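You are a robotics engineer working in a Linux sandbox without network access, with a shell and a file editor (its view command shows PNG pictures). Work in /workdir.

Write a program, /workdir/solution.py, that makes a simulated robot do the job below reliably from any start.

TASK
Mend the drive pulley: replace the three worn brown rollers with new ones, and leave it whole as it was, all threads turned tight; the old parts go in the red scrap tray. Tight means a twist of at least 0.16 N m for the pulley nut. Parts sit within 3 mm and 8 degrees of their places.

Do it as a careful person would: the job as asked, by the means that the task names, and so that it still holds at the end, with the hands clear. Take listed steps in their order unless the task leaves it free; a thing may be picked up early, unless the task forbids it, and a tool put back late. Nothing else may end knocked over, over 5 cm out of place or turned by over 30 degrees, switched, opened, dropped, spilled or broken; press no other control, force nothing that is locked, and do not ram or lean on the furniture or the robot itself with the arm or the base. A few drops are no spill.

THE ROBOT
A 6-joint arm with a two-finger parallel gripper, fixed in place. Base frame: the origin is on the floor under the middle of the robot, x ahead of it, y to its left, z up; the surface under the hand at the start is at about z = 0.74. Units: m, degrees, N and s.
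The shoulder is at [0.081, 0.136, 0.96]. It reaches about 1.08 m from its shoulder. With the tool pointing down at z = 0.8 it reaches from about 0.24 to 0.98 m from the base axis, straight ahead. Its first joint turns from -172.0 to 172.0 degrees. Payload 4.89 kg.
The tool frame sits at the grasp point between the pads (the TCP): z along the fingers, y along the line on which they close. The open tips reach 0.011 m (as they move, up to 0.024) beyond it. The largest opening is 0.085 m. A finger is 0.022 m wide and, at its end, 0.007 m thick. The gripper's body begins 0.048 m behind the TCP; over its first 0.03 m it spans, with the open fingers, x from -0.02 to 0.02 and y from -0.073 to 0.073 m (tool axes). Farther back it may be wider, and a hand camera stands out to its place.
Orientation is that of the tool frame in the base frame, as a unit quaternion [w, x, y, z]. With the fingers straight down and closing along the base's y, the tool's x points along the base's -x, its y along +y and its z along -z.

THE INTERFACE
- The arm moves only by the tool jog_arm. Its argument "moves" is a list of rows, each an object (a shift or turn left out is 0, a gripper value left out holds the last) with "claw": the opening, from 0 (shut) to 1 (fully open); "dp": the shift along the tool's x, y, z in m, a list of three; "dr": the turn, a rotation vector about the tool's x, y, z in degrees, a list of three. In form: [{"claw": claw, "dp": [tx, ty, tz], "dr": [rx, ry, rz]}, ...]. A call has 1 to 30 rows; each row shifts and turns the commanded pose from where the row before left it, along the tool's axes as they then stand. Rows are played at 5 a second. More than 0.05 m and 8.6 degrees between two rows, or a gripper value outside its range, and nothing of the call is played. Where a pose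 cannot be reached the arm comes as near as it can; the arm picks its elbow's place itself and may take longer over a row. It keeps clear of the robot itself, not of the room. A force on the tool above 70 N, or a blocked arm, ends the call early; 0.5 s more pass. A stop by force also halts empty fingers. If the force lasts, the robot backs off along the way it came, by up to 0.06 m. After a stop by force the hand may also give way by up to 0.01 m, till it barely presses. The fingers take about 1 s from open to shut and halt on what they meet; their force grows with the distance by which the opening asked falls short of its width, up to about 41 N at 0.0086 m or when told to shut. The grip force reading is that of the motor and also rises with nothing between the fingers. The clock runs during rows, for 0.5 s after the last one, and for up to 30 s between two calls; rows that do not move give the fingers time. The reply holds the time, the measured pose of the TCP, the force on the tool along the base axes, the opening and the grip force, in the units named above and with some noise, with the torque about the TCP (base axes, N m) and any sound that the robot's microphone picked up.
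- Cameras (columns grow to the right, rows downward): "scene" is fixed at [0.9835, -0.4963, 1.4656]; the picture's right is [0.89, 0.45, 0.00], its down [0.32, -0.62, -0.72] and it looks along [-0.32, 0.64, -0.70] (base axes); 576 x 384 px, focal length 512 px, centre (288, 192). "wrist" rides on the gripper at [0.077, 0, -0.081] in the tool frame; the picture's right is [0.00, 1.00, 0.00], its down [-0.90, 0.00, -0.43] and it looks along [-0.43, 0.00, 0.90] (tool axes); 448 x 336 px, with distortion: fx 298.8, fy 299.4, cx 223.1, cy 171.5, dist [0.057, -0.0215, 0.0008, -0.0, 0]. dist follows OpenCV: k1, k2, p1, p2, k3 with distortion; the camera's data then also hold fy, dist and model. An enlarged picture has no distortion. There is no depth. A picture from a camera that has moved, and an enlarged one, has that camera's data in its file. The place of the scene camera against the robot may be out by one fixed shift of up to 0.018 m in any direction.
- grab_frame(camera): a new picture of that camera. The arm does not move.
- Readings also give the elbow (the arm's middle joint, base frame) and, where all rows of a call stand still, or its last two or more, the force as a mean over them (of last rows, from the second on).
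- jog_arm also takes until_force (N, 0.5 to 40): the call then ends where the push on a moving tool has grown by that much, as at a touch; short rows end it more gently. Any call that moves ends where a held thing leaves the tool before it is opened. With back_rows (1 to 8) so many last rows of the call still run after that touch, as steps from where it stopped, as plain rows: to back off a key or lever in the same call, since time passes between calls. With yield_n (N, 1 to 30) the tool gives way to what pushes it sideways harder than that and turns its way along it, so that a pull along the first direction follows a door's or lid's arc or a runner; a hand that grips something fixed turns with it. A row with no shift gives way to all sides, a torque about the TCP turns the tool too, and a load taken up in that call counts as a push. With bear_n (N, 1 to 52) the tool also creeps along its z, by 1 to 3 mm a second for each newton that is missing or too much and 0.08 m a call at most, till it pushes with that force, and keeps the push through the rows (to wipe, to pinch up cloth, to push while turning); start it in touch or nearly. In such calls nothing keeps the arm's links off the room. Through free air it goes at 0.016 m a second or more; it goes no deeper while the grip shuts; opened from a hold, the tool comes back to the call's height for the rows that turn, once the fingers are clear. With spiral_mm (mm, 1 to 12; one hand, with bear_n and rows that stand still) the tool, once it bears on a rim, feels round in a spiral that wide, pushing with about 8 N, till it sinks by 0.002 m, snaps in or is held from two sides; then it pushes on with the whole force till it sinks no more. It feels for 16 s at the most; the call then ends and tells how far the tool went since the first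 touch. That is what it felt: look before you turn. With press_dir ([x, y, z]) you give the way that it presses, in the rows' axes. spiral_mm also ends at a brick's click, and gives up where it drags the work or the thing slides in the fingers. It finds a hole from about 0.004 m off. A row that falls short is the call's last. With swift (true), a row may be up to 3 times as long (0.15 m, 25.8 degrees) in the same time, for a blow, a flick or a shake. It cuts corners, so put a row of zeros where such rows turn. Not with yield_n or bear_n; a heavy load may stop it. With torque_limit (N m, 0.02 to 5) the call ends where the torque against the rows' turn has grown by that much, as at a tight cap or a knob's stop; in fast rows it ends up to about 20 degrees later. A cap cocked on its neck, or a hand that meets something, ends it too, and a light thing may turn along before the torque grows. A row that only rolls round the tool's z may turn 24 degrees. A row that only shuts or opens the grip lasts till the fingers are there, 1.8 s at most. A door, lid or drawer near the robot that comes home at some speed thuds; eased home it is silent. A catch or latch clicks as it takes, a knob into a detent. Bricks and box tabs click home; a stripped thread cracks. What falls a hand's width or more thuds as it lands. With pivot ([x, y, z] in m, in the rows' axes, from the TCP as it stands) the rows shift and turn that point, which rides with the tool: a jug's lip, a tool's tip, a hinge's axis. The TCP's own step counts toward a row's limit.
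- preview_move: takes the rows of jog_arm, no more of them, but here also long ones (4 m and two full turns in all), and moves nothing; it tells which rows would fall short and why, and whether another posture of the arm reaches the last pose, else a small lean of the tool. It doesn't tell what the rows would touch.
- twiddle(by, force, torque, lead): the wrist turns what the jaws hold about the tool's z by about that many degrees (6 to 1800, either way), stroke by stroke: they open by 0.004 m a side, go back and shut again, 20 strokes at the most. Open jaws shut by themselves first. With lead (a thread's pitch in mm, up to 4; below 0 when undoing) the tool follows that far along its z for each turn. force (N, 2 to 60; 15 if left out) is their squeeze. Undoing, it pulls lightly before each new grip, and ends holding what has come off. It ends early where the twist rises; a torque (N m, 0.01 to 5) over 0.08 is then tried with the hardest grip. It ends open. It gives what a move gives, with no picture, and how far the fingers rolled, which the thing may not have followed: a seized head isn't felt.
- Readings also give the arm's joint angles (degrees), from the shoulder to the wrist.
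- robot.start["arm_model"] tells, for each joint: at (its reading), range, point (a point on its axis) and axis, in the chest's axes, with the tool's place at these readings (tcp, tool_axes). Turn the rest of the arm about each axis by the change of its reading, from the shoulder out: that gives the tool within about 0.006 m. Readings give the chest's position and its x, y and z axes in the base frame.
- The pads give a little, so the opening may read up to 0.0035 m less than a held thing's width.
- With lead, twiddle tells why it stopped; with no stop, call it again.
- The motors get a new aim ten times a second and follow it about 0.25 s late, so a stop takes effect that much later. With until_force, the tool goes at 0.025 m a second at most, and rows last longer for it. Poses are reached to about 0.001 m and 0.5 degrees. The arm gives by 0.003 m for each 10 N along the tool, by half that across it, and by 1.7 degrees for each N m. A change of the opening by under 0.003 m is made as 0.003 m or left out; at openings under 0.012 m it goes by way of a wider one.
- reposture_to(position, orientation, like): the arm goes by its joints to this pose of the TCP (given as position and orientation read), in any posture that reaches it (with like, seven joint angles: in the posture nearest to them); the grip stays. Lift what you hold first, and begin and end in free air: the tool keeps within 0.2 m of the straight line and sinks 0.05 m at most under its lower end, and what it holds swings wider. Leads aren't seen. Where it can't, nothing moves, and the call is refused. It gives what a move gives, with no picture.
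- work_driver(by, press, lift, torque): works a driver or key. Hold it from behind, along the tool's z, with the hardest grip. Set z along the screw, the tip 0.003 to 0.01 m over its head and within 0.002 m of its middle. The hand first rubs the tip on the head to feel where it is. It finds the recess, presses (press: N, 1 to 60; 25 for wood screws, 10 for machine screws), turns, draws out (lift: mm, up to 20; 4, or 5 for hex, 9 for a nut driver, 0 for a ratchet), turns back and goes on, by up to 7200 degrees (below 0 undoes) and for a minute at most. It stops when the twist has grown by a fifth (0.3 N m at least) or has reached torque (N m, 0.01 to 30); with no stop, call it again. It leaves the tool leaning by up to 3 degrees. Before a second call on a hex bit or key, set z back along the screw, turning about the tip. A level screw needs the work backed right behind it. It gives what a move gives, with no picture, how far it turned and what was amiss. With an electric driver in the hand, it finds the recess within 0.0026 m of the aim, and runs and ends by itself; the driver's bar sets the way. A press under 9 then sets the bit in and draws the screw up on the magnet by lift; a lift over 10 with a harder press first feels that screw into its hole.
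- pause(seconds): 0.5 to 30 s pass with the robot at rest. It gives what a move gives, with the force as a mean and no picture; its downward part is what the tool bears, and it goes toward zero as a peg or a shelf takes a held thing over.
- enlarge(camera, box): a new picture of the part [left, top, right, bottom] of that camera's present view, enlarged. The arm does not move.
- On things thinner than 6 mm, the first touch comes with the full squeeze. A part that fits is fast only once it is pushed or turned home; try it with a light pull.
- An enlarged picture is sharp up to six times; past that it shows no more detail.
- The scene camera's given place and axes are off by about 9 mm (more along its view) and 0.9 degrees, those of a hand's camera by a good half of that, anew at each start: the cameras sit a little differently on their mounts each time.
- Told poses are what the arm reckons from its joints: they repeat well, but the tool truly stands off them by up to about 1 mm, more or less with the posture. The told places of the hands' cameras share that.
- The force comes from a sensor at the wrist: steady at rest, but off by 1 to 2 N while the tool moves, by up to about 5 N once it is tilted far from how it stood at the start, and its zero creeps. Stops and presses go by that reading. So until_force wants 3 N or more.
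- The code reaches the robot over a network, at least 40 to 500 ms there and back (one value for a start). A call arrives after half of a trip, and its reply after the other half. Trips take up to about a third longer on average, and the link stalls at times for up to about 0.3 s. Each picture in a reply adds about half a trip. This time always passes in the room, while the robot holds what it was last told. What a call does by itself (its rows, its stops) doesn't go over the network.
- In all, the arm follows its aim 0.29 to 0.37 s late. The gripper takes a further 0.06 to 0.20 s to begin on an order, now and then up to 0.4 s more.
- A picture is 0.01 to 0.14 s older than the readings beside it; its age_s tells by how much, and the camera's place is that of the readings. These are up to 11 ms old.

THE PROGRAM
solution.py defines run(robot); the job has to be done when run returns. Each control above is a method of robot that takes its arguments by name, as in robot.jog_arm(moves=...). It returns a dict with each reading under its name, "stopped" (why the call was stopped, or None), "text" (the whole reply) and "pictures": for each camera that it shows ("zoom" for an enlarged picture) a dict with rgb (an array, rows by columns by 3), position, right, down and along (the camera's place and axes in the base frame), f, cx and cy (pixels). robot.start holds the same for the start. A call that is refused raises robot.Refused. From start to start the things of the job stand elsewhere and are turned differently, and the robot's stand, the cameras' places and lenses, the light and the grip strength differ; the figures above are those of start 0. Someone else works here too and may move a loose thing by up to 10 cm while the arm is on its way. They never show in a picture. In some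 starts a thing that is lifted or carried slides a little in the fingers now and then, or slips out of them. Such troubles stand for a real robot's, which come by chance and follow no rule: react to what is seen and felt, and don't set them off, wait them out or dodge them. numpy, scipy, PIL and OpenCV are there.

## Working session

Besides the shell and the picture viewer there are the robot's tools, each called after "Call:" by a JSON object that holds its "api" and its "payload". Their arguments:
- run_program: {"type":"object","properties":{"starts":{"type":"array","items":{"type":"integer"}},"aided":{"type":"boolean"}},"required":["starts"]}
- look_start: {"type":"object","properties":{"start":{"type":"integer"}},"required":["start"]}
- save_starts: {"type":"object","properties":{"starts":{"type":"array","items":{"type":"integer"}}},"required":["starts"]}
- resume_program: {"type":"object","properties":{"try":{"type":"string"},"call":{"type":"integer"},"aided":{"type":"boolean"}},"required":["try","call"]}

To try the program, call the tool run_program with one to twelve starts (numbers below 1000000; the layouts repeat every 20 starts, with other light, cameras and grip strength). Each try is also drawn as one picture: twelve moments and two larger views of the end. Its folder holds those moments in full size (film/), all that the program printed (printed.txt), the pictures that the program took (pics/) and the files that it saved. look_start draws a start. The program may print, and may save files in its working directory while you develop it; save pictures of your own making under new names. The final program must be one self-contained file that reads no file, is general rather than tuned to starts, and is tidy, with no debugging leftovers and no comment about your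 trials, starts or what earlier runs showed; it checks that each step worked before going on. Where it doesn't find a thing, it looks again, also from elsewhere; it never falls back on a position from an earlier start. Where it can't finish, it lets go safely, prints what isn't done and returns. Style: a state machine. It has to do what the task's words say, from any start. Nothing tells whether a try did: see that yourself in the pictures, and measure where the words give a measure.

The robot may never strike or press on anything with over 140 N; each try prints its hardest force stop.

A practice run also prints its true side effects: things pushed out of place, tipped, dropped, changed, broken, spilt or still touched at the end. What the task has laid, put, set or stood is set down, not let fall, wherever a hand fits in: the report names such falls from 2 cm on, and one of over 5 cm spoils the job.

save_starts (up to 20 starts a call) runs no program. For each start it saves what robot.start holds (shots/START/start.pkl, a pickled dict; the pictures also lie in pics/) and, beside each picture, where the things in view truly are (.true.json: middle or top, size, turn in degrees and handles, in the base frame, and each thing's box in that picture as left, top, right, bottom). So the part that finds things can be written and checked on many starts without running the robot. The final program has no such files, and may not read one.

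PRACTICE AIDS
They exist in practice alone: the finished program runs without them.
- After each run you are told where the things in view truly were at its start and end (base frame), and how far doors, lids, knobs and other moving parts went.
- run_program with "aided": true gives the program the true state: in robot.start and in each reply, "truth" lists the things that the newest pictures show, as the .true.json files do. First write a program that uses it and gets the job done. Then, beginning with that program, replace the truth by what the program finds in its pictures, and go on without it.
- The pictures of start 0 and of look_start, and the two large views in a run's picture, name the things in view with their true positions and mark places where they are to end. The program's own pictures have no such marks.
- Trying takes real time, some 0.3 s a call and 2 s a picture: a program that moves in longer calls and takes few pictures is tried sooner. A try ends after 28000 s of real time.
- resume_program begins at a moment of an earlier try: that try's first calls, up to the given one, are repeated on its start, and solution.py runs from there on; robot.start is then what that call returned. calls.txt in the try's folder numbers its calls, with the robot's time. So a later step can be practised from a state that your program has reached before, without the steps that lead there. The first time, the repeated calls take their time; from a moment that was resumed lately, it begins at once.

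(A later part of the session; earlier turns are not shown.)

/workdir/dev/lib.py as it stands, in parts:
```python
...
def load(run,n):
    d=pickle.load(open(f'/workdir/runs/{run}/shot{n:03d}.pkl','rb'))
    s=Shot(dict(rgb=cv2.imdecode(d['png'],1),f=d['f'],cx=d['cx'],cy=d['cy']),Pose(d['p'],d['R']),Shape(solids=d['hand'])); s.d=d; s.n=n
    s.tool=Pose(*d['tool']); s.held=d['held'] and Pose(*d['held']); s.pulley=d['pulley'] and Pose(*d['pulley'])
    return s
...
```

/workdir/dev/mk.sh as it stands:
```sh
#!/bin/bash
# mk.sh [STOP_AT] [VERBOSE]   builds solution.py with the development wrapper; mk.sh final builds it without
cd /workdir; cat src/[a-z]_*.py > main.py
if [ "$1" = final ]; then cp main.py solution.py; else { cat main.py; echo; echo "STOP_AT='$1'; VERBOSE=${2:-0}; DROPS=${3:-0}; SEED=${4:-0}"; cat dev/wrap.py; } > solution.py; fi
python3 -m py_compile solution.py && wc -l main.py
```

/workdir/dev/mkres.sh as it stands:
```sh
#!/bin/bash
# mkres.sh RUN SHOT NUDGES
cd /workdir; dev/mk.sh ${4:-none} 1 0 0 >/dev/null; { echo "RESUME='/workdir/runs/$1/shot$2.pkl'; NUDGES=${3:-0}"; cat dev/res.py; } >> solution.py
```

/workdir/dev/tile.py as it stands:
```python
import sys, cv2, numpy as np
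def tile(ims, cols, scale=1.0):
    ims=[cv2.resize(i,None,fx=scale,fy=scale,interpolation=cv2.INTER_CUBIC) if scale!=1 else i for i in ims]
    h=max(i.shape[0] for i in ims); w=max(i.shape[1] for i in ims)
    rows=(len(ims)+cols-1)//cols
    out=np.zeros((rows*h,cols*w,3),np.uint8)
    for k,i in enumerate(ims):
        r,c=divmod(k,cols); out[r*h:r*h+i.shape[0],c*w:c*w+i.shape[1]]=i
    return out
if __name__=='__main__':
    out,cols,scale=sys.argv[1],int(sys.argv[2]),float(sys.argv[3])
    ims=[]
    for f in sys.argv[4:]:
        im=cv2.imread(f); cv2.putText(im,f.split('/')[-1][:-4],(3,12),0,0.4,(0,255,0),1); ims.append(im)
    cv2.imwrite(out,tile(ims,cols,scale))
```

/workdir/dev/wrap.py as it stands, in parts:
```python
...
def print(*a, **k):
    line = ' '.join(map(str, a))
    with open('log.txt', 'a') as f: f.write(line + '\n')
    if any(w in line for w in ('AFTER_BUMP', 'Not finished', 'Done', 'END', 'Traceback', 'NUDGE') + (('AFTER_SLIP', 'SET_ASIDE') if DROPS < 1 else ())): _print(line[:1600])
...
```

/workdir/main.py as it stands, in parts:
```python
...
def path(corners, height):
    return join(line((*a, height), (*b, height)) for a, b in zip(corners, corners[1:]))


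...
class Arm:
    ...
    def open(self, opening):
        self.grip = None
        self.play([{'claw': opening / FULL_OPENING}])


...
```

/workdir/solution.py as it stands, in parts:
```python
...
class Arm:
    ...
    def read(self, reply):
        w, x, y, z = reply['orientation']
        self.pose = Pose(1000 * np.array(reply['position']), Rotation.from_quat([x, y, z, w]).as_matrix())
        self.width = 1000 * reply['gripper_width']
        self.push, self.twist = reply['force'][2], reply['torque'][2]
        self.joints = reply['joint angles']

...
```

```bash
cd /workdir && cat runs/039_start223/printed.txt | tail; cat runs/039_start223/log.txt | tail -20 | cut -c1-170; cat dev/wrap.py | sed -n 1,140p
```

```text
END t 361.5 calls 4
      c1 t359.0 jog8 p[508.9 -391.5 1060.2] j7 59.7 F[-0.2 -0.2 0.6] Tz -0.01 w 85.2 
      c3 t361.5 jog8 p[463.5 -422.1 1060.3] j7 -59.9 F[0.1 0.0 0.3] Tz -0.01 w 85.2 
362s c4 LOCATE worn roller to the tray w 85.2 z 1060.3 roll -60 F 0.3 T -0.01
END t 361.5 calls 4


# ===== development wrapper =====
import pickle as _pickle, time as _time, traceback as _tb
_G = dict(t=0.0, truth=[], n=0, shots=[], calls=0)
_print = print; _log = []
def print(*a, **k):
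    line = ' '.join(map(str, a))
    with open('log.txt', 'a') as f: f.write(line + '\n')
    if any(w in line for w in ('AFTER_BUMP', 'Not finished', 'Done', 'END', 'Traceback', 'NUDGE') + (('AFTER_SLIP', 'SET_ASIDE') if DROPS < 1 else ())): _print(line[:1600])
_NAMES = {'worn roller': 'worn brown roller', 'new roller': 'new blue roller', 'scrap tray': 'red scrap tray', 'drive pulley': 'ramp plate'}
def _f(v, d=1): return '[' + ' '.join(f'{x:.{d}f}' for x in v) + ']'
class _Robot:
    def __init__(s, robot):
        s._r = robot; s.Refused = robot.Refused; s.start = robot.start
    def __getattr__(s, name):
        def call(**kw):
            job = _G['job']
            if 0 < DROPS < 1 and name == 'jog_arm' and _G.get('state') == 'carry' and job.arm.grip and len(kw['moves']) > 3 and not getattr(job.step, 'dropped', 0) and _G['rng'].random() < DROPS:
                job.step.dropped = 1; k = int(_G['rng'].integers(1, len(kw['moves']) - 1)); rows = [dict(m) for m in kw['moves'][:k + 1]]
                rows[k]['claw'] = (job.arm.width + 4) / 85
                r = s._r.jog_arm(**dict(kw, moves=rows)); r = s._r.jog_arm(moves=[{'claw': 0.0}]); r['stopped'] = f'SIMULATED drop at row {k} of {len(kw["moves"])}'; _G['calls'] += 1
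            else: r = getattr(s._r, name)(**kw)
            _G['calls'] += 1
            if 'time' in r: _G['t'] = r['time']
            if r.get('pictures'): _G['truth'] = r.get('truth') or []
            if name == 'jog_arm' and (VERBOSE or r['stopped'] and 'as much as was asked' not in r['stopped']):
                print(f"      c{_G['calls']} t{r['time']} jog{len(kw['moves'])} p{_f(np.array(r['position'])*1e3)} j7 {r['joint angles'][6]} F{_f(r['force'])} Tz {r['torque'][2]} w {r['gripper_width']*1e3:.1f} {(r['stopped'] or '')[:110]}")
            if name == 'jog_arm':
                for l in r['text'].split('\n'):
                    if 'sound' in l.lower() or 'microphone' in l.lower() or 'hear' in l.lower(): print('      SOUND', _G['t'], l[:150])
            return r
        return call
def _true(kind, p):
    T = [t for t in _G['truth'] if t['name'] == _NAMES.get(kind.name, kind.name) and 'centre' in t]
    if not T: return 'no truth'
    t = min(T, key=lambda t: length(np.array(t['centre']) * 1e3 - p))
    return f"err{_f(p - np.array(t['centre']) * 1e3)} yaw {t['yaw']:.0f} tilt {t['tilt']}"
_shot_init = Shot.__init__
def _init(s, picture, camera, hand):
    _shot_init(s, picture, camera, hand); s.n = _G['calls']
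    _pickle.dump(dict(png=cv2.imencode('.png', picture['rgb'])[1], f=picture['f'], cx=picture['cx'], cy=picture['cy'], p=camera.p, R=camera.R, hand=hand.solids, truth=_G['truth'],
                      tool=(_G['job'].arm.pose.p, _G['job'].arm.pose.R), width=_G['job'].arm.width, state=_G.get('state'), step=str(_G['job'].steps[0]) if _G['job'].steps else '',
                      parts=[(q.kind.name, q.pose and (q.pose.p, q.pose.R)) for q in _G['job'].parts], pulley=_G['job'].pulley and (_G['job'].pulley.p, _G['job'].pulley.R),
                      held=_G['job'].held and (_G['job'].held.p, _G['job'].held.R)), open(f'shot{s.n:03d}.pkl', 'wb'))
Shot.__init__ = _init
_match = match
def match(shot, shape, poses, *a, **k):
    c, pose = _match(shot, shape, poses, *a, **k)
    kinds = [q for q in (NUT, SPACER, PLATE, WORN, NEW, SOUND, TRAY, PULLEY) if q.shape is shape]
    if kinds: print(f"    s{shot.n} {kinds[0].name} cov {c:.2f} at{_f(pose.p)} d{_f(pose.p - poses[0].p)} yaw {pose.yaw:.1f} axis{_f(pose.z, 2)} {_true(kinds[0], pose.p) if shot.n == _G['calls'] else ''}")
    return c, pose
_fit = fit
def fit(shots, shape, pose, spread, hiders=Shape(), *a, **k):
    r = _fit(shots, shape, pose, spread, hiders, *a, **k)
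    if len(shots) > 1:
        kind = [q for q in (NUT, SPACER, PLATE, WORN, NEW, SOUND, TRAY, PULLEY) if q.shape is shape]
        print(f"    joint at{_f(r[0].p)} yaw {r[0].yaw:.1f} axis{_f(r[0].z, 2)}", _true(kind[0], r[0].p) if kind else '', f"fix{_f(r[1].p, 2)}{_f(turn_vector(r[1].R), 2)}" if len(spread) > 6 else 'cov' + _f([s.coverage(shape, r[0], hiders) for s in shots], 2))
    return r
_both = match_both
def match_both(first, second, kind, pose, hiders):
    global print
    keep = print; print = lambda *a, **k: None
    try: c, r = _both(first, second, kind, pose, hiders)
    finally: print = keep
    print(f"    joint at{_f(r.p)} yaw {r.yaw:.1f} axis{_f(r.z, 2)} {_true(kind, r.p)} cov {c:.2f}\n    s{first.n} first")
    return c, r
_feel = Arm.feel
def _feel2(s, goal, *a, **k):
    left = _feel(s, goal, *a, **k); print(f"    feel left {left if left is None else round(left, 1)} off{_f(s.pose.p - goal.p)} F {s.push}"); return left
Arm.feel = _feel2
def _trace(name):
    old = getattr(Job, name)
    def new(s, *a):
        _G['state'] = name
        print(f"{_G['t']:.0f}s c{_G['calls']} {name.upper()} {s.steps[0] if s.steps else ''} w {s.arm.width:.1f} z {s.arm.pose.p[2]:.1f} roll {roll_of(s.arm.pose):.0f} F {s.arm.push} T {s.arm.twist}")
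        if name == STOP_AT or STOP_AT == 'closing' and len(s.stages) == 1: return None
        if name == 'grasp' and s.hold.cost: print(f"    feel hold cost {s.hold.cost:.0f} room {s.surroundings(s.part).distance(s.hold.tool.apply(hand_points(s.hold.opening))):.1f} w {s.hold.width:.1f} depth {(s.hold.tool.p + s.hold.tool.z * tip_reach(s.hold.width) - s.part.pose.p) @ s.hold.tool.z:.1f}")
        if DROPS >= 1 and name == 'carry' and s.part.kind.rolls and not getattr(s.step, 'dropped', 0) and _G['rng'].random() < DROPS - 1:
            s.step.dropped = 1; rng = _G['rng']; s.part.seated = False
            s.arm.move(s.arm.pose.raised_to(s.bench + TRAVEL))
            place = s.pulley.p + bearing(rng.uniform(0, 360)) * rng.uniform(24, 44) + Z * rng.uniform(95, TRAVEL)
            goal = tool_pose(place, rng.uniform(-90, 90))
            if HOUSING.at(s.pulley).distance(goal.apply(hand_points(20))) < 4: goal = goal.raised_to(s.bench + TRAVEL)
            s.arm.travel(goal, s.bench + TRAVEL, settle=True); s.arm.open(s.arm.width + 4); s.arm.shut()
            print('      SIMULATED drop over the pulley')
            raise Slipped
        return old(s, *a)
    setattr(Job, name, new)
for _n in 'find_pulley survey inspect check_rollers check_all locate approach grasp nudge carry set_aside align fit_in set_down release unscrew start_nut screw_on tighten after_slip after_bump finish give_up'.split():
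    if hasattr(Job, _n): _trace(_n)
def run(robot):
    _G['rng'] = np.random.default_rng(int(robot.start['pictures']['wrist']['rgb'].sum()) + SEED)
    job = Job(_Robot(robot)); _G['job'] = job
    try: job.run()
    except Exception: print(_tb.format_exc()[-1500:] + 'Traceback')
    print('END t', _G['t'], 'bench', round(job.bench, 2), 'calls', _G['calls'])
    if job.mat: cv2.imwrite('bare.png', job.mat.bare.astype(np.uint8) * 255)
```

```bash
cd /workdir && dev/mkres.sh 038_start223 176 0 none && echo ok
```

```text
ok
```

Call:
{"api": "resume_program", "payload": {"try": "038_start223", "call": 174, "aided": true}}

```text
start 223: the program ran to its end; ended at 435 s after 55 calls; force stops 0; side effects: none; picture: runs/040_start223/film.png
truly, at the start (base frame, m): new blue roller middle [0.591, -0.255, 0.756], turned -180.0 degrees; new blue roller middle [0.591, -0.299, 0.756], turned -180.0 degrees; new blue roller middle [0.591, -0.343, 0.756], turned -180.0 degrees; ramp plate middle [0.495, -0.42, 0.804], turned -90.0 degrees; spacer ring middle [0.495, -0.42, 0.817], turned -90.0 degrees; pulley nut middle [0.495, -0.42, 0.829], turned -90.0 degrees; red scrap tray top [0.541, -0.565, 0.744], turned -74.0 degrees; roller board middle [0.68, -0.299, 0.745], turned -90.0 degrees; brass thumb nut middle [0.578, -0.097, 0.764], turned -90.0 degrees; red scrap tray middle [0.541, -0.565, 0.754], turned -74.0 degrees; brass thumb nut middle [0.578, -0.047, 0.764], turned -90.0 degrees; yellow air inlet middle [0.671, -0.09, 0.766], turned -90.0 degrees
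truly, at the end (base frame, m): white roller middle [0.522, -0.436, 0.786], turned -30.0 degrees; white roller middle [0.495, -0.389, 0.786], turned 90.0 degrees; white roller middle [0.468, -0.435, 0.786], turned -150.0 degrees; ramp plate middle [0.48, -0.258, 0.747], turned -90.0 degrees; spacer ring middle [0.636, -0.447, 0.746], turned -89.0 degrees; pulley nut middle [0.642, -0.516, 0.746], turned -30.0 degrees; worn brown roller middle [0.522, -0.566, 0.751], turned 115.0 degrees; worn brown roller middle [0.515, -0.538, 0.754], turned -60.0 degrees; worn brown roller middle [0.546, -0.526, 0.754], turned -30.0 degrees; red scrap tray top [0.541, -0.565, 0.744], turned -74.0 degrees; red scrap tray middle [0.541, -0.565, 0.754], turned -74.0 degrees; roller board middle [0.68, -0.299, 0.745], turned -90.0 degrees; drive pulley leaflet middle [0.945, -0.486, 0.873], turned -88.0 degrees
END t 434.7 calls 54
```

```bash
cd /workdir && grep -rl -i leaflet --include=*.py --include=*.md --include=*.txt . | head; ls dev; ls runs | head -12; grep -l leaflet shots/*/pics/*.true.json shots/*/*.json 2>/dev/null | head -30
```

```text
./runs/006_start0/printed.txt
base.py
e1.py
e2.py
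e3.py
e4.py
e5.py
e6.py
e7.py
e8.py
ed.py
est.py
g.sh
h1.py
lib.py
m1.py
m2.py
m3.py
m4.py
m5.py
meas.py
mk.sh
mkres.sh
o.png
o2.png
pairs.pkl
pairs.py
par1.pkl
par2.pkl
pp.sh
reg.py
res.py
show.py
slips.py
stat.py
t1.py
t10.pkl
t10.py
t11.py
t12.pkl
t12.py
t13.pkl
t13.py
t2.py
t223.py
t3.py
t4.py
t5.py
t6.py
t7.pkl
t7.py
t8.py
t9.py
t_col.py
t_s106.py
t_surv.py
t_surv2.py
t_surv3.py
t_tray.py
t_y.py
tile.py
v.sh
wrap.py
002_start0
003_start0
004_start0
005_start0
006_start0
007_start0
008_start0
009_start0
010_start0
010_start1
010_start17
010_start8
```

```bash
cd /workdir && grep -i leaflet runs/006_start0/printed.txt | cut -c1-400 | head -3; for r in 002 003 004 005 006 007; do ls runs/${r}_start0/pics 2>/dev/null | wc -l; done; ls shots | head -30; ls shots/0; grep -rl leaflet shots pics start0 2>/dev/null | head -20
```

```text
[{'name': 'white roller', 'centre': [0.677, 0.061, 0.786], 'size': [0.02, 0.02, 0.015], 'yaw': 15.0, 'tilt': 90, 'foot_top_z': [0.776, 0.796]}, {'name': 'white roller', 'centre': [0.625, 0.075, 0.786], 'size': [0.02, 0.02, 0.015], 'yaw': 135.0, 'tilt': 90, 'foot_top_z': [0.776, 0.796]}, {'name': 'white roller', 'centre': [0.639, 0.023, 0.786], 'size': [0.02, 0.02, 0.015], 'yaw': -105.0, 'tilt': 90
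22
36
16
2
28
88
0
1
10
11
12
13
14
15
16
17
18
19
2
3
4
5
6
7
8
9
pics
start.pkl
```

```bash
cd /workdir && grep -o -i "{'name': '[a-z ]*leaflet[^}]*}" runs/006_start0/printed.txt | head -2; python3 - <<'EOF'
import glob,pickle,numpy as np
# which saved shots show the leaflet
for run in sorted(glob.glob('/workdir/runs/03[48]*'))[:18]:
    hits=[]
    for f in sorted(glob.glob(run+'/shot*.pkl')):
        d=pickle.load(open(f,'rb'))
        for t in d['truth']:
            if 'leaflet' in t['name']: hits.append((f[-7:-4],t.get('centre'),t.get('size'),t.get('tilt')))
    print(run[-12:],[h[0] for h in hits],hits[:1])
EOF
```

```text
{'name': 'drive pulley leaflet', 'centre': [0.962, 0.378, 0.873], 'size': [0.42, 0.193, 0.265], 'yaw': -35.0, 'tilt': 0, 'foot_top_z': [0.74, 1.005]}
034_start200 ['009', '022', '081', '091', '094', '104', '168', '173', '214', '215', '217', '230', '232', '238', '243', '253'] [('009', [0.962, 0.378, 0.873], [0.42, 0.193, 0.265], 0)]
034_start201 ['009', '011', '017', '117', '123', '132', '138', '147', '153', '156', '157', '192', '303'] [('009', [1.092, -0.523, 0.873], [0.42, 0.193, 0.265], 0)]
034_start202 ['103', '117', '123', '215', '217'] [('103', [1.019, -0.559, 0.873], [0.42, 0.193, 0.265], 0)]
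034_start203 ['076', '078', '088', '101', '128', '134', '143', '149', '158', '164', '167', '168', '170', '251', '253', '266', '268', '271', '272', '273', '275', '277', '278', '280', '282', '340'] [('076', [0.945, -0.485, 0.873], [0.42, 0.193, 0.265], 0)]
034_start204 [] []
034_start205 ['009', '011', '017', '022', '078', '081', '091', '094', '104', '142', '208', '213', '215', '217', '219', '232', '234', '240', '245', '247', '249', '255'] [('009', [0.978, -0.386, 0.873], [0.42, 0.193, 0.265], 0)]
034_start206 ['009', '011', '017', '022', '079', '092', '140', '155', '156', '158', '160', '175', '176', '178', '180', '193', '194', '196', '197', '210', '227', '237', '242', '252'] [('009', [1.093, -0.561, 0.873], [0.42, 0.193, 0.265], 0)]
034_start207 ['077', '103', '214', '216', '244', '246'] [('077', [1.023, -0.523, 0.873], [0.42, 0.193, 0.265], 0)]
034_start208 ['009', '011', '017', '022', '080', '093', '102', '113', '133', '142', '148', '151', '157', '163', '182', '215', '220', '224', '226', '256', '258', '269', '280', '285', '295', '347'] [('009', [0.935, -0.593, 0.873], [0.42, 0.193, 0.265], 0)]
034_start209 ['077', '244', '246'] [('077', [1.1, -0.445, 0.873], [0.42, 0.193, 0.265], 0)]
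038_start218 ['103', '117', '196', '328', '330'] [('103', [0.443, -1.12, 0.873], [0.42, 0.193, 0.265], 0)]
038_start219 ['104', '303', '305', '308', '309', '311', '320', '322'] [('104', [1.022, -0.299, 0.873], [0.42, 0.193, 0.265], 0)]
038_start220 ['009', '011', '017', '022', '080', '090', '093', '103', '111', '126', '137', '189', '191', '203', '209', '214', '219', '221', '227', '232', '254', '255', '256', '257', '258', '259', '260', '262', '264', '273', '275', '281', '286', '288', '290', '296', '301', '322'] [('009', [0.962, 0.378, 0.873], [0.42, 0.193, 0.265], 0)]
038_start221 ['009', '011', '017', '022', '080', '093', '117', '122', '123', '141', '142', '144', '146', '152', '158', '167', '168', '169', '175', '178', '229', '252', '254', '261', '267', '270', '271', '273', '274', '299', '300', '330', '332', '333', '343', '348', '351', '352', '353', '354', '355', '356', '403', '425', '430', '440', '492', '493'] [('009', [1.092, -0.523, 0.873], [0.42, 0.193, 0.265], 0)]
038_start222 ['114', '116', '119', '120', '122', '132', '146', '152', '190', '344', '346', '497', '498', '499', '532', '533', '534'] [('114', [1.019, -0.559, 0.873], [0.42, 0.193, 0.265], 0)]
038_start223 ['022', '077', '080', '090', '093', '120', '122', '128', '134', '143', '148', '149', '150', '152', '164'] [('022', [0.945, -0.486, 0.873], [0.42, 0.193, 0.265], 0)]
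038_start224 [] []
038_start225 ['009', '011', '017', '022', '077', '080', '090', '093', '103', '141', '236', '244', '268', '269', '271', '277', '282', '284', '285', '286', '287', '288', '289', '290', '292', '294', '316', '317', '319', '320', '322', '336', '350', '352', '361', '363', '369', '374', '376', '378', '384'] [('009', [0.978, -0.386, 0.873], [0.42, 0.193, 0.265], 0)]
```

View /workdir/start0/pics/000_scene.png

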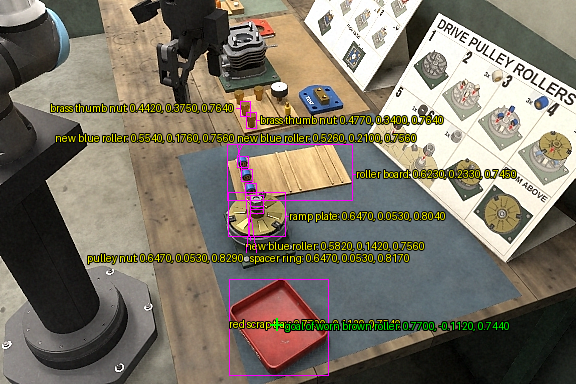

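```bash
cd /workdir && ls runs/002_start0/pics runs/002_start0; python3 - <<'EOF'
import glob,cv2,sys
sys.path.insert(0,'dev')
from tile import tile
fs=sorted(glob.glob('runs/002_start0/pics/*.png'))
ims=[]
for f in fs:
    im=cv2.resize(cv2.imread(f),(384,256)); cv2.putText(im,f[-14:],(3,12),0,0.4,(0,255,0),1); ims.append(im)
cv2.imwrite('dev/o.png',tile(ims,4))
EOF
```

```text
runs/002_start0:
calls.txt
film
film.png
pics
printed.txt
solution.py
z1.pkl

runs/002_start0/pics:
000_scene.json
000_scene.png
000_wrist.json
000_wrist.png
001_zoom.json
001_zoom.png
002_zoom.json
002_zoom.png
004_wrist.json
004_wrist.png
005_zoom.json
005_zoom.png
009_wrist.json
009_wrist.png
010_zoom.json
010_zoom.png
011_zoom.json
011_zoom.png
012_zoom.json
012_zoom.png
013_zoom.json
013_zoom.png
```

View /workdir/dev/o.png

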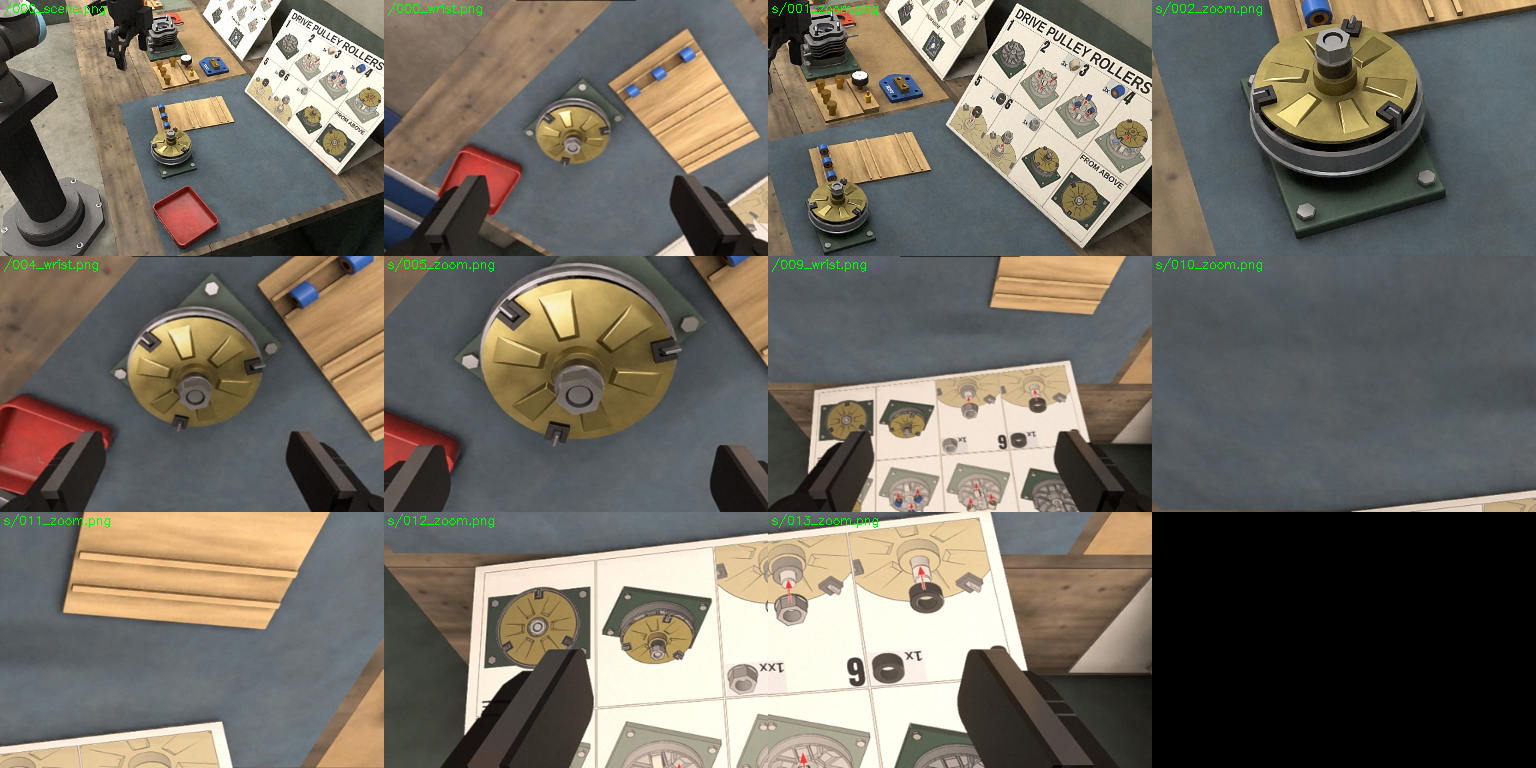

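```bash
cd /workdir && cp -r src src_v040 && dev/mk.sh final && awk 'length>120{print FILENAME": "FNR": "length}' solution.py; python3 - <<'EOF'
import ast,re,collections
src=open('/workdir/solution.py').read()
tree=ast.parse(src)
defs=set()
for n in ast.walk(tree):
    if isinstance(n,(ast.FunctionDef,ast.ClassDef)): defs.add(n.name)
    if isinstance(n,ast.Name) and isinstance(n.ctx,ast.Store): defs.add(n.id)
    if isinstance(n,ast.Attribute) and isinstance(n.ctx,ast.Store): defs.add(n.attr)
    if isinstance(n,ast.alias): defs.add(n.asname or n.name)
uses=collections.Counter()
for n in ast.walk(tree):
    if isinstance(n,ast.Name) and isinstance(n.ctx,ast.Load): uses[n.id]+=1
    if isinstance(n,ast.Attribute) and isinstance(n.ctx,ast.Load): uses[n.attr]+=1
print('unused:',[d for d in defs if not uses[d] and not d.startswith('__')])
# unused locals and arguments
for f in ast.walk(tree):
    if isinstance(f,ast.FunctionDef):
        st={n.id for n in ast.walk(f) if isinstance(n,ast.Name) and isinstance(n.ctx,ast.Store)}|{a.arg for a in f.args.args}
        ld={n.id for n in ast.walk(f) if isinstance(n,ast.Name) and isinstance(n.ctx,ast.Load)}
        u=st-ld-{'_','self'}
        if u: print(f.name,u)
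print(re.findall(r'.*(?:open\(|truth|pickle|print\(|start \d|trial|TODO|debug).*',src))
EOF
sed -n 108,189p src/a_geometry.py; head -3 solution.py | cat -A | cut -c1-80
```

```text
1665 main.py
unused: ['_']
['    def open(self, opening):', '            self.arm.open(max(self.hold.opening, self.arm.width + 5))', '        self.arm.open(max(self.hold.opening, self.arm.width + 4))', "        self.arm.open(self.arm.width + (4.5 if goal == 'pulley' and kind.rolls else 9))", '        self.arm.open(NUT.opening)', '        self.arm.open(NUT.opening)', "        print('Done: the worn rollers are in the tray, the new ones are in, and the pulley nut is tight.')", "        print(f'Not finished: {reason}.')", "        print('Stages not done:', '; '.join(name for name, _ in self.stages))", "        print('Steps left of the first of them:', '; '.join(map(str, self.steps)) or 'its check')", '                self.arm.open(self.arm.width + 9)']

    def at(self, pose):
        return Shape(pose.apply(self.points), self.tangents @ pose.R.T,
                     [(pose.apply(a), pose.apply(b), radius) for a, b, radius in self.barrels],
                     [(normals @ pose.R.T, offsets + normals @ pose.R.T @ pose.p) for normals, offsets in self.solids])

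    def around(self, count, first=0.0):
        return join(self.at(Pose.upright((0, 0, 0), first + 360 * i / count)) for i in range(count))

    def plain(self):
        """The solids alone, without edges."""
        return Shape(solids=self.solids)

    def hides(self, points, eye):
        hidden = np.zeros(len(points), bool)
        for normals, offsets in self.solids:
            slope = (eye - points) @ normals.T + 1e-9
            crossing = (offsets - 0.15 - points @ normals.T) / slope
            hidden |= np.where(slope < 0, crossing, 0).max(1) < np.where(slope > 0, crossing, 1).min(1)
        return hidden

    def outline(self, eye):
        """Points and tangents of the edges and silhouettes that show from eye."""
        drawing = Shape(self.points, self.tangents)
        for a, b, radius in self.barrels:
            axis = unit(b - a)
            out = eye - a - axis * ((eye - a) @ axis)
            if length(out) > 2 * radius:
                cosine = radius / length(out)
                across = math.sqrt(1 - cosine ** 2) * np.cross(axis, unit(out))
                for side in (-1, 1):
                    offset = radius * (cosine * unit(out) + side * across)
                    drawing += line(a + offset, b + offset)
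        seen = ~self.hides(drawing.points, eye)
        return drawing.points[seen], drawing.tangents[seen]

    def distance(self, points):
        """A lower bound of the gap between the points and the solids; below zero they overlap."""
        return min((points @ normals.T - offsets).max(1).min(initial=99) for normals, offsets in self.solids)


def join(shapes):
    return sum(shapes, Shape())


def line(a, b):
    a, b = np.array(a, float), np.array(b, float)
    count = int(np.clip(length(b - a) / 1.8, 1, 16))
    return Shape(a + np.outer((np.arange(count) + 0.5) / count, b - a), np.tile(unit(b - a), (count, 1)))


def path(corners, height):
    return join(line((*a, height), (*b, height)) for a, b in zip(corners, corners[1:]))


def polygon(count, radius, first=0.0):
    return [radius * bearing(first + 360 * i / count)[:2] for i in range(count)]


def ring(radius, height):
    spokes = np.array([(*corner, 0) for corner in polygon(int(np.clip(3 * radius, 12, 72)), 1.0)])
    return Shape(radius * spokes + height * Z, np.cross(Z, spokes))


def prism(corners, bottom, top):
    """A solid on a convex polygon whose corners run anticlockwise."""
    corners = np.array([(*corner, 0.0) for corner in corners])
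    normals = np.array([unit(np.cross(side, Z)) for side in np.roll(corners, -1, 0) - corners])
    return Shape(solids=[(np.vstack([normals, Z, -Z]), np.append((normals * corners).sum(1), (top, -bottom)))])


def block(x, y, z):
    return prism([(x[0], y[0]), (x[1], y[0]), (x[1], y[1]), (x[0], y[1])], *z)


def cylinder(radius, bottom, top):
    return prism(polygon(24, radius), bottom, top) + Shape(barrels=[(bottom * Z, top * Z, radius)])


def disc(radius, bottom, top):
    return cylinder(radius, bottom, top) + ring(radius, bottom) + ring(radius, top)

"""Renew the three worn rollers of a drive pulley.$
$
The job is a list of steps, each of which takes one part to one goal.  A state m
```

```bash
cd /workdir && sed -i '1{/^$/d}' src/a_geometry.py && dev/mk.sh final && head -3 solution.py | cut -c1-80 && md5sum solution.py
```

```text
1665 main.py
"""Renew the three worn rollers of a drive pulley.

The job is a list of steps, each of which takes one part to one goal.  A state m
52a4fad8ca59aa00f92b5810ed17d64a  solution.py
```

Call:
{"api": "run_program", "payload": {"starts": [41310,41311,41312,41313,41314,41315,41316,41317,41318,41319]}}

```text
start 41310: the program ran to its end; ended at 608 s after 313 calls; force stops 0; side effects: none; picture: runs/041_start41310/film.png
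truly, at the start (base frame, m): new blue roller middle [0.56, -0.125, 0.756], turned 172.0 degrees; new blue roller middle [0.553, -0.169, 0.756], turned 172.0 degrees; new blue roller middle [0.547, -0.213, 0.756], turned 172.0 degrees; ramp plate middle [0.545, -0.37, 0.804], turned -90.0 degrees; spacer ring middle [0.545, -0.37, 0.817], turned -90.0 degrees; pulley nut middle [0.545, -0.37, 0.829], turned -90.0 degrees; red scrap tray top [0.564, -0.528, 0.744], turned -71.0 degrees; brass thumb nut middle [0.628, -0.047, 0.764], turned -90.0 degrees; brass thumb nut middle [0.628, 0.003, 0.764], turned -90.0 degrees; roller board middle [0.642, -0.182, 0.745], turned -98.0 degrees; brass thumb nut middle [0.628, 0.053, 0.764], turned -90.0 degrees; yellow air inlet middle [0.721, -0.04, 0.766], turned -90.0 degrees; nut board middle [0.673, 0.004, 0.748], turned -90.0 degrees; pressure gauge middle [0.721, 0.02, 0.77], turned -90.0 degrees; brass thumb nut middle [0.678, 0.053, 0.764], turned -90.0 degrees
truly, at the end (base frame, m): ramp plate middle [0.545, -0.37, 0.804], turned -90.0 degrees; spacer ring middle [0.545, -0.369, 0.817], turned -92.0 degrees; pulley nut middle [0.545, -0.37, 0.829], turned 68.0 degrees; worn brown roller middle [0.546, -0.532, 0.754], turned -60.0 degrees; worn brown roller middle [0.535, -0.503, 0.754], turned -60.0 degrees; worn brown roller middle [0.57, -0.49, 0.754], turned 120.0 degrees; red scrap tray top [0.564, -0.528, 0.744], turned -71.0 degrees; red scrap tray middle [0.564, -0.528, 0.754], turned -71.0 degrees; roller board middle [0.642, -0.182, 0.745], turned -98.0 degrees
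Done: the worn rollers are in the tray, the new ones are in, and the pulley nut is tight.

start 41311: the program ran to its end; ended at 608 s after 319 calls; force stops 0; side effects: none; picture: runs/041_start41311/film.png
truly, at the start (base frame, m): new blue roller middle [0.535, -0.268, 0.756], turned -175.0 degrees; new blue roller middle [0.539, -0.312, 0.756], turned -175.0 degrees; new blue roller middle [0.543, -0.355, 0.756], turned -175.0 degrees; white roller middle [0.518, -0.485, 0.786], turned -150.0 degrees; ramp plate middle [0.545, -0.47, 0.804], turned -90.0 degrees; spacer ring middle [0.545, -0.47, 0.817], turned -90.0 degrees; pulley nut middle [0.545, -0.47, 0.829], turned -90.0 degrees; worn brown roller middle [0.545, -0.501, 0.786], turned -90.0 degrees; red scrap tray top [0.531, -0.623, 0.744], turned -73.0 degrees; red scrap tray middle [0.531, -0.623, 0.754], turned -73.0 degrees
truly, at the end (base frame, m): new blue roller middle [0.545, -0.501, 0.786], turned 90.0 degrees; white roller middle [0.518, -0.486, 0.786], turned -150.0 degrees; ramp plate middle [0.544, -0.47, 0.804], turned -90.0 degrees; spacer ring middle [0.545, -0.47, 0.817], turned -92.0 degrees; pulley nut middle [0.545, -0.47, 0.829], turned 69.0 degrees; worn brown roller middle [0.513, -0.627, 0.754], turned -60.0 degrees; worn brown roller middle [0.503, -0.596, 0.754], turned -60.0 degrees; worn brown roller middle [0.537, -0.585, 0.754], turned 120.0 degrees; red scrap tray top [0.531, -0.623, 0.744], turned -73.0 degrees; red scrap tray middle [0.531, -0.623, 0.754], turned -73.0 degrees; roller board middle [0.628, -0.303, 0.745], turned -85.0 degrees
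Done: the worn rollers are in the tray, the new ones are in, and the pulley nut is tight.

start 41312: the program ran to its end; ended at 580 s after 307 calls; force stops 0; side effects: none; picture: runs/041_start41312/film.png
truly, at the start (base frame, m): new blue roller middle [0.629, 0.225, 0.756], turned -115.0 degrees; new blue roller middle [0.669, 0.206, 0.756], turned -115.0 degrees; new blue roller middle [0.709, 0.188, 0.756], turned -115.0 degrees; ramp plate middle [0.682, 0.088, 0.804], turned -45.0 degrees; spacer ring middle [0.682, 0.088, 0.817], turned -45.0 degrees; pulley nut middle [0.682, 0.088, 0.829], turned -45.0 degrees; red scrap tray top [0.799, -0.05, 0.744], turned -11.0 degrees; brass thumb nut middle [0.513, 0.375, 0.764], turned -45.0 degrees; brass thumb nut middle [0.477, 0.411, 0.764], turned -45.0 degrees; yellow air inlet middle [0.573, 0.446, 0.766], turned -45.0 degrees; brass thumb nut middle [0.442, 0.446, 0.764], turned -45.0 degrees; pressure gauge middle [0.531, 0.489, 0.77], turned -45.0 degrees; roller board middle [0.706, 0.288, 0.745], turned -25.0 degrees; nut board middle [0.508, 0.443, 0.748], turned -45.0 degrees; brass thumb nut middle [0.477, 0.482, 0.764], turned -45.0 degrees; blue test plate middle [0.612, 0.551, 0.754], turned -45.0 degrees
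truly, at the end (base frame, m): ramp plate middle [0.682, 0.088, 0.804], turned -45.0 degrees; spacer ring middle [0.682, 0.088, 0.817], turned -31.0 degrees; pulley nut middle [0.682, 0.088, 0.829], turned 54.0 degrees; worn brown roller middle [0.763, -0.061, 0.754], turned -30.0 degrees; worn brown roller middle [0.77, -0.025, 0.754], turned -30.0 degrees; worn brown roller middle [0.794, -0.067, 0.754], turned 150.0 degrees; red scrap tray top [0.799, -0.05, 0.744], turned -11.0 degrees; red scrap tray middle [0.799, -0.05, 0.754], turned -11.0 degrees; roller board middle [0.706, 0.288, 0.745], turned -25.0 degrees
Done: the worn rollers are in the tray, the new ones are in, and the pulley nut is tight.

start 41313: the program ran to its end; ended at 589 s after 321 calls; force stops 0; side effects: none; picture: runs/041_start41313/film.png
truly, at the start (base frame, m): new blue roller middle [0.673, -0.225, 0.756], turned 179.0 degrees; new blue roller middle [0.672, -0.269, 0.756], turned 179.0 degrees; new blue roller middle [0.671, -0.313, 0.756], turned 179.0 degrees; ramp plate middle [0.695, -0.42, 0.804], turned -90.0 degrees; spacer ring middle [0.695, -0.42, 0.817], turned -90.0 degrees; pulley nut middle [0.695, -0.42, 0.829], turned -90.0 degrees; red scrap tray top [0.749, -0.621, 0.744], turned -108.0 degrees; roller board middle [0.762, -0.271, 0.745], turned -91.0 degrees
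truly, at the end (base frame, m): ramp plate middle [0.695, -0.42, 0.804], turned -91.0 degrees; worn brown roller middle [0.779, -0.6, 0.754], turned -60.0 degrees; worn brown roller middle [0.741, -0.584, 0.754], turned -59.0 degrees; worn brown roller middle [0.733, -0.618, 0.754], turned 120.0 degrees; red scrap tray top [0.749, -0.621, 0.744], turned -108.0 degrees; red scrap tray middle [0.749, -0.621, 0.754], turned -108.0 degrees; roller board middle [0.762, -0.271, 0.745], turned -91.0 degrees
Done: the worn rollers are in the tray, the new ones are in, and the pulley nut is tight.

start 41314: the program ran to its end; ended at 693 s after 313 calls; force stops 0; side effects: none; picture: runs/041_start41314/film.png
truly, at the start (base frame, m): new blue roller middle [0.565, -0.166, 0.756], turned 175.0 degrees; new blue roller middle [0.561, -0.21, 0.756], turned 175.0 degrees; new blue roller middle [0.558, -0.254, 0.756], turned 175.0 degrees; ramp plate middle [0.545, -0.42, 0.804], turned -90.0 degrees; spacer ring middle [0.545, -0.42, 0.817], turned -90.0 degrees; pulley nut middle [0.545, -0.42, 0.829], turned -90.0 degrees; red scrap tray top [0.574, -0.612, 0.744], turned -68.0 degrees; roller board middle [0.651, -0.217, 0.745], turned -95.0 degrees
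truly, at the end (base frame, m): ramp plate middle [0.544, -0.42, 0.804], turned -90.0 degrees; spacer ring middle [0.545, -0.419, 0.817], turned -91.0 degrees; pulley nut middle [0.545, -0.42, 0.829], turned 60.0 degrees; worn brown roller middle [0.59, -0.604, 0.754], turned -60.0 degrees; worn brown roller middle [0.547, -0.592, 0.754], turned -60.0 degrees; worn brown roller middle [0.578, -0.574, 0.754], turned 120.0 degrees; red scrap tray top [0.574, -0.612, 0.744], turned -68.0 degrees; red scrap tray middle [0.574, -0.612, 0.754], turned -68.0 degrees
Done: the worn rollers are in the tray, the new ones are in, and the pulley nut is tight.

start 41315: the program ran to its end; ended at 605 s after 312 calls; force stops 0; side effects: none; picture: runs/041_start41315/film.png
truly, at the start (base frame, m): new blue roller middle [0.575, 0.29, 0.756], turned -123.0 degrees; new blue roller middle [0.612, 0.266, 0.756], turned -123.0 degrees; new blue roller middle [0.649, 0.243, 0.756], turned -123.0 degrees; ramp plate middle [0.753, 0.159, 0.804], turned -45.0 degrees; spacer ring middle [0.753, 0.159, 0.817], turned -45.0 degrees; pulley nut middle [0.753, 0.159, 0.829], turned -45.0 degrees; red scrap tray top [0.695, 0.05, 0.744], turned -36.0 degrees; red scrap tray middle [0.695, 0.05, 0.754], turned -36.0 degrees
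truly, at the end (base frame, m): ramp plate middle [0.752, 0.159, 0.804], turned -45.0 degrees; spacer ring middle [0.752, 0.159, 0.817], turned -60.0 degrees; pulley nut middle [0.753, 0.159, 0.829], turned 174.0 degrees; worn brown roller middle [0.657, 0.054, 0.754], turned 0.0 degrees; worn brown roller middle [0.682, 0.036, 0.754], turned 0.0 degrees; worn brown roller middle [0.683, 0.084, 0.754], turned -179.0 degrees; red scrap tray top [0.695, 0.05, 0.744], turned -36.0 degrees; red scrap tray middle [0.695, 0.05, 0.754], turned -36.0 degrees; roller board middle [0.661, 0.342, 0.745], turned -33.0 degrees
Done: the worn rollers are in the tray, the new ones are in, and the pulley nut is tight.

start 41316: the program ran to its end; ended at 580 s after 321 calls; force stops 0; side effects: none; picture: runs/041_start41316/film.png
truly, at the start (base frame, m): new blue roller middle [0.554, -0.337, 0.756], turned -149.0 degrees; new blue roller middle [0.577, -0.375, 0.756], turned -149.0 degrees; new blue roller middle [0.6, -0.412, 0.756], turned -149.0 degrees; white roller middle [0.495, -0.439, 0.786], turned 90.0 degrees; ramp plate middle [0.495, -0.47, 0.804], turned -90.0 degrees; spacer ring middle [0.495, -0.47, 0.817], turned -90.0 degrees; pulley nut middle [0.495, -0.47, 0.829], turned -90.0 degrees; worn brown roller middle [0.522, -0.454, 0.786], turned 30.0 degrees; worn brown roller middle [0.468, -0.454, 0.786], turned 150.0 degrees; red scrap tray top [0.554, -0.613, 0.744], turned -56.0 degrees
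truly, at the end (base frame, m): new blue roller middle [0.522, -0.454, 0.786], turned -150.0 degrees; new blue roller middle [0.468, -0.454, 0.786], turned 150.0 degrees; white roller middle [0.496, -0.439, 0.786], turned 90.0 degrees; ramp plate middle [0.495, -0.47, 0.804], turned -90.0 degrees; spacer ring middle [0.495, -0.47, 0.817], turned -80.0 degrees; pulley nut middle [0.495, -0.47, 0.829], turned 67.0 degrees; worn brown roller middle [0.541, -0.625, 0.754], turned -60.0 degrees; worn brown roller middle [0.521, -0.594, 0.754], turned -60.0 degrees; worn brown roller middle [0.553, -0.578, 0.754], turned 120.0 degrees; red scrap tray top [0.554, -0.613, 0.744], turned -56.0 degrees; red scrap tray middle [0.554, -0.613, 0.754], turned -56.0 degrees; roller board middle [0.654, -0.328, 0.745], turned -59.0 degrees; drive pulley leaflet middle [0.952, -0.515, 0.873], turned -103.0 degrees
Done: the worn rollers are in the tray, the new ones are in, and the pulley nut is tight.

start 41317: the program ran to its end; ended at 561 s after 308 calls; force stops 0; side effects: none; picture: runs/041_start41317/film.png
truly, at the start (base frame, m): new blue roller middle [0.781, -0.417, 0.756], turned -176.0 degrees; new blue roller middle [0.785, -0.461, 0.756], turned -176.0 degrees; new blue roller middle [0.788, -0.505, 0.756], turned -176.0 degrees; ramp plate middle [0.695, -0.52, 0.804], turned -90.0 degrees; spacer ring middle [0.695, -0.52, 0.817], turned -90.0 degrees; pulley nut middle [0.695, -0.52, 0.829], turned -90.0 degrees; red scrap tray top [0.764, -0.68, 0.744], turned -105.0 degrees
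truly, at the end (base frame, m): ramp plate middle [0.695, -0.52, 0.804], turned -90.0 degrees; spacer ring middle [0.695, -0.519, 0.817], turned -91.0 degrees; pulley nut middle [0.695, -0.52, 0.829], turned 69.0 degrees; worn brown roller middle [0.739, -0.705, 0.754], turned 90.0 degrees; worn brown roller middle [0.757, -0.647, 0.754], turned -60.0 degrees; worn brown roller middle [0.747, -0.675, 0.754], turned 90.0 degrees; red scrap tray top [0.764, -0.68, 0.744], turned -105.0 degrees; red scrap tray middle [0.764, -0.68, 0.754], turned -105.0 degrees; roller board middle [0.874, -0.454, 0.745], turned -86.0 degrees
Done: the worn rollers are in the tray, the new ones are in, and the pulley nut is tight.

start 41318: the program ran to its end; ended at 637 s after 311 calls; force stops 0; side effects: none; picture: runs/041_start41318/film.png
truly, at the start (base frame, m): new blue roller middle [0.295, -0.629, 0.756], turned 125.0 degrees; new blue roller middle [0.259, -0.655, 0.756], turned 125.0 degrees; new blue roller middle [0.223, -0.68, 0.756], turned 125.0 degrees; white roller middle [0.094, -0.78, 0.786], turned 165.0 degrees; ramp plate middle [0.123, -0.788, 0.804], turned -135.0 degrees; spacer ring middle [0.124, -0.788, 0.817], turned -135.0 degrees; pulley nut middle [0.124, -0.788, 0.829], turned -135.0 degrees; worn brown roller middle [0.102, -0.81, 0.786], turned -135.0 degrees; red scrap tray top [0.034, -0.919, 0.744], turned -120.0 degrees; brass thumb nut middle [0.482, -0.548, 0.764], turned -135.0 degrees
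truly, at the end (base frame, m): new blue roller middle [0.102, -0.811, 0.786], turned 45.0 degrees; white roller middle [0.094, -0.78, 0.786], turned 165.0 degrees; ramp plate middle [0.123, -0.788, 0.804], turned -135.0 degrees; spacer ring middle [0.124, -0.788, 0.817], turned -121.0 degrees; pulley nut middle [0.124, -0.788, 0.829], turned 26.0 degrees; worn brown roller middle [0.016, -0.914, 0.754], turned -120.0 degrees; worn brown roller middle [0.035, -0.886, 0.754], turned -90.0 degrees; worn brown roller middle [0.066, -0.903, 0.754], turned 120.0 degrees; red scrap tray top [0.034, -0.919, 0.744], turned -120.0 degrees; red scrap tray middle [0.034, -0.919, 0.754], turned -120.0 degrees; roller board middle [0.311, -0.728, 0.745], turned -145.0 degrees
Done: the worn rollers are in the tray, the new ones are in, and the pulley nut is tight.

start 41319: the program ran to its end; ended at 557 s after 313 calls; force stops 0; side effects: none; picture: runs/041_start41319/film.png
truly, at the start (base frame, m): new blue roller middle [0.537, -0.166, 0.756], turned 170.0 degrees; new blue roller middle [0.53, -0.21, 0.756], turned 170.0 degrees; new blue roller middle [0.523, -0.253, 0.756], turned 170.0 degrees; ramp plate middle [0.545, -0.37, 0.804], turned -90.0 degrees; spacer ring middle [0.545, -0.37, 0.817], turned -90.0 degrees; pulley nut middle [0.545, -0.37, 0.829], turned -90.0 degrees; red scrap tray top [0.603, -0.538, 0.744], turned -72.0 degrees; brass thumb nut middle [0.628, 0.053, 0.764], turned -90.0 degrees; brass thumb nut middle [0.628, 0.003, 0.764], turned -90.0 degrees; brass thumb nut middle [0.678, 0.053, 0.764], turned -90.0 degrees; brass thumb nut middle [0.628, -0.047, 0.764], turned -90.0 degrees; pressure gauge middle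 [0.721, 0.02, 0.77], turned -90.0 degrees; nut board middle [0.673, 0.004, 0.748], turned -90.0 degrees; yellow air inlet middle [0.721, -0.04, 0.766], turned -90.0 degrees; small lapped valve middle [0.674, 0.385, 0.78], turned -90.0 degrees; blue test plate middle [0.822, 0.007, 0.754], turned -90.0 degrees
truly, at the end (base frame, m): ramp plate middle [0.544, -0.37, 0.804], turned -90.0 degrees; spacer ring middle [0.545, -0.37, 0.817], turned -92.0 degrees; pulley nut middle [0.545, -0.37, 0.829], turned 69.0 degrees; worn brown roller middle [0.618, -0.531, 0.754], turned -60.0 degrees; worn brown roller middle [0.578, -0.517, 0.754], turned -60.0 degrees; worn brown roller middle [0.608, -0.5, 0.754], turned 120.0 degrees; red scrap tray top [0.603, -0.538, 0.744], turned -72.0 degrees; red scrap tray middle [0.603, -0.538, 0.754], turned -72.0 degrees; roller board middle [0.619, -0.225, 0.745], turned -100.0 degrees
Done: the worn rollers are in the tray, the new ones are in, and the pulley nut is tight.
```

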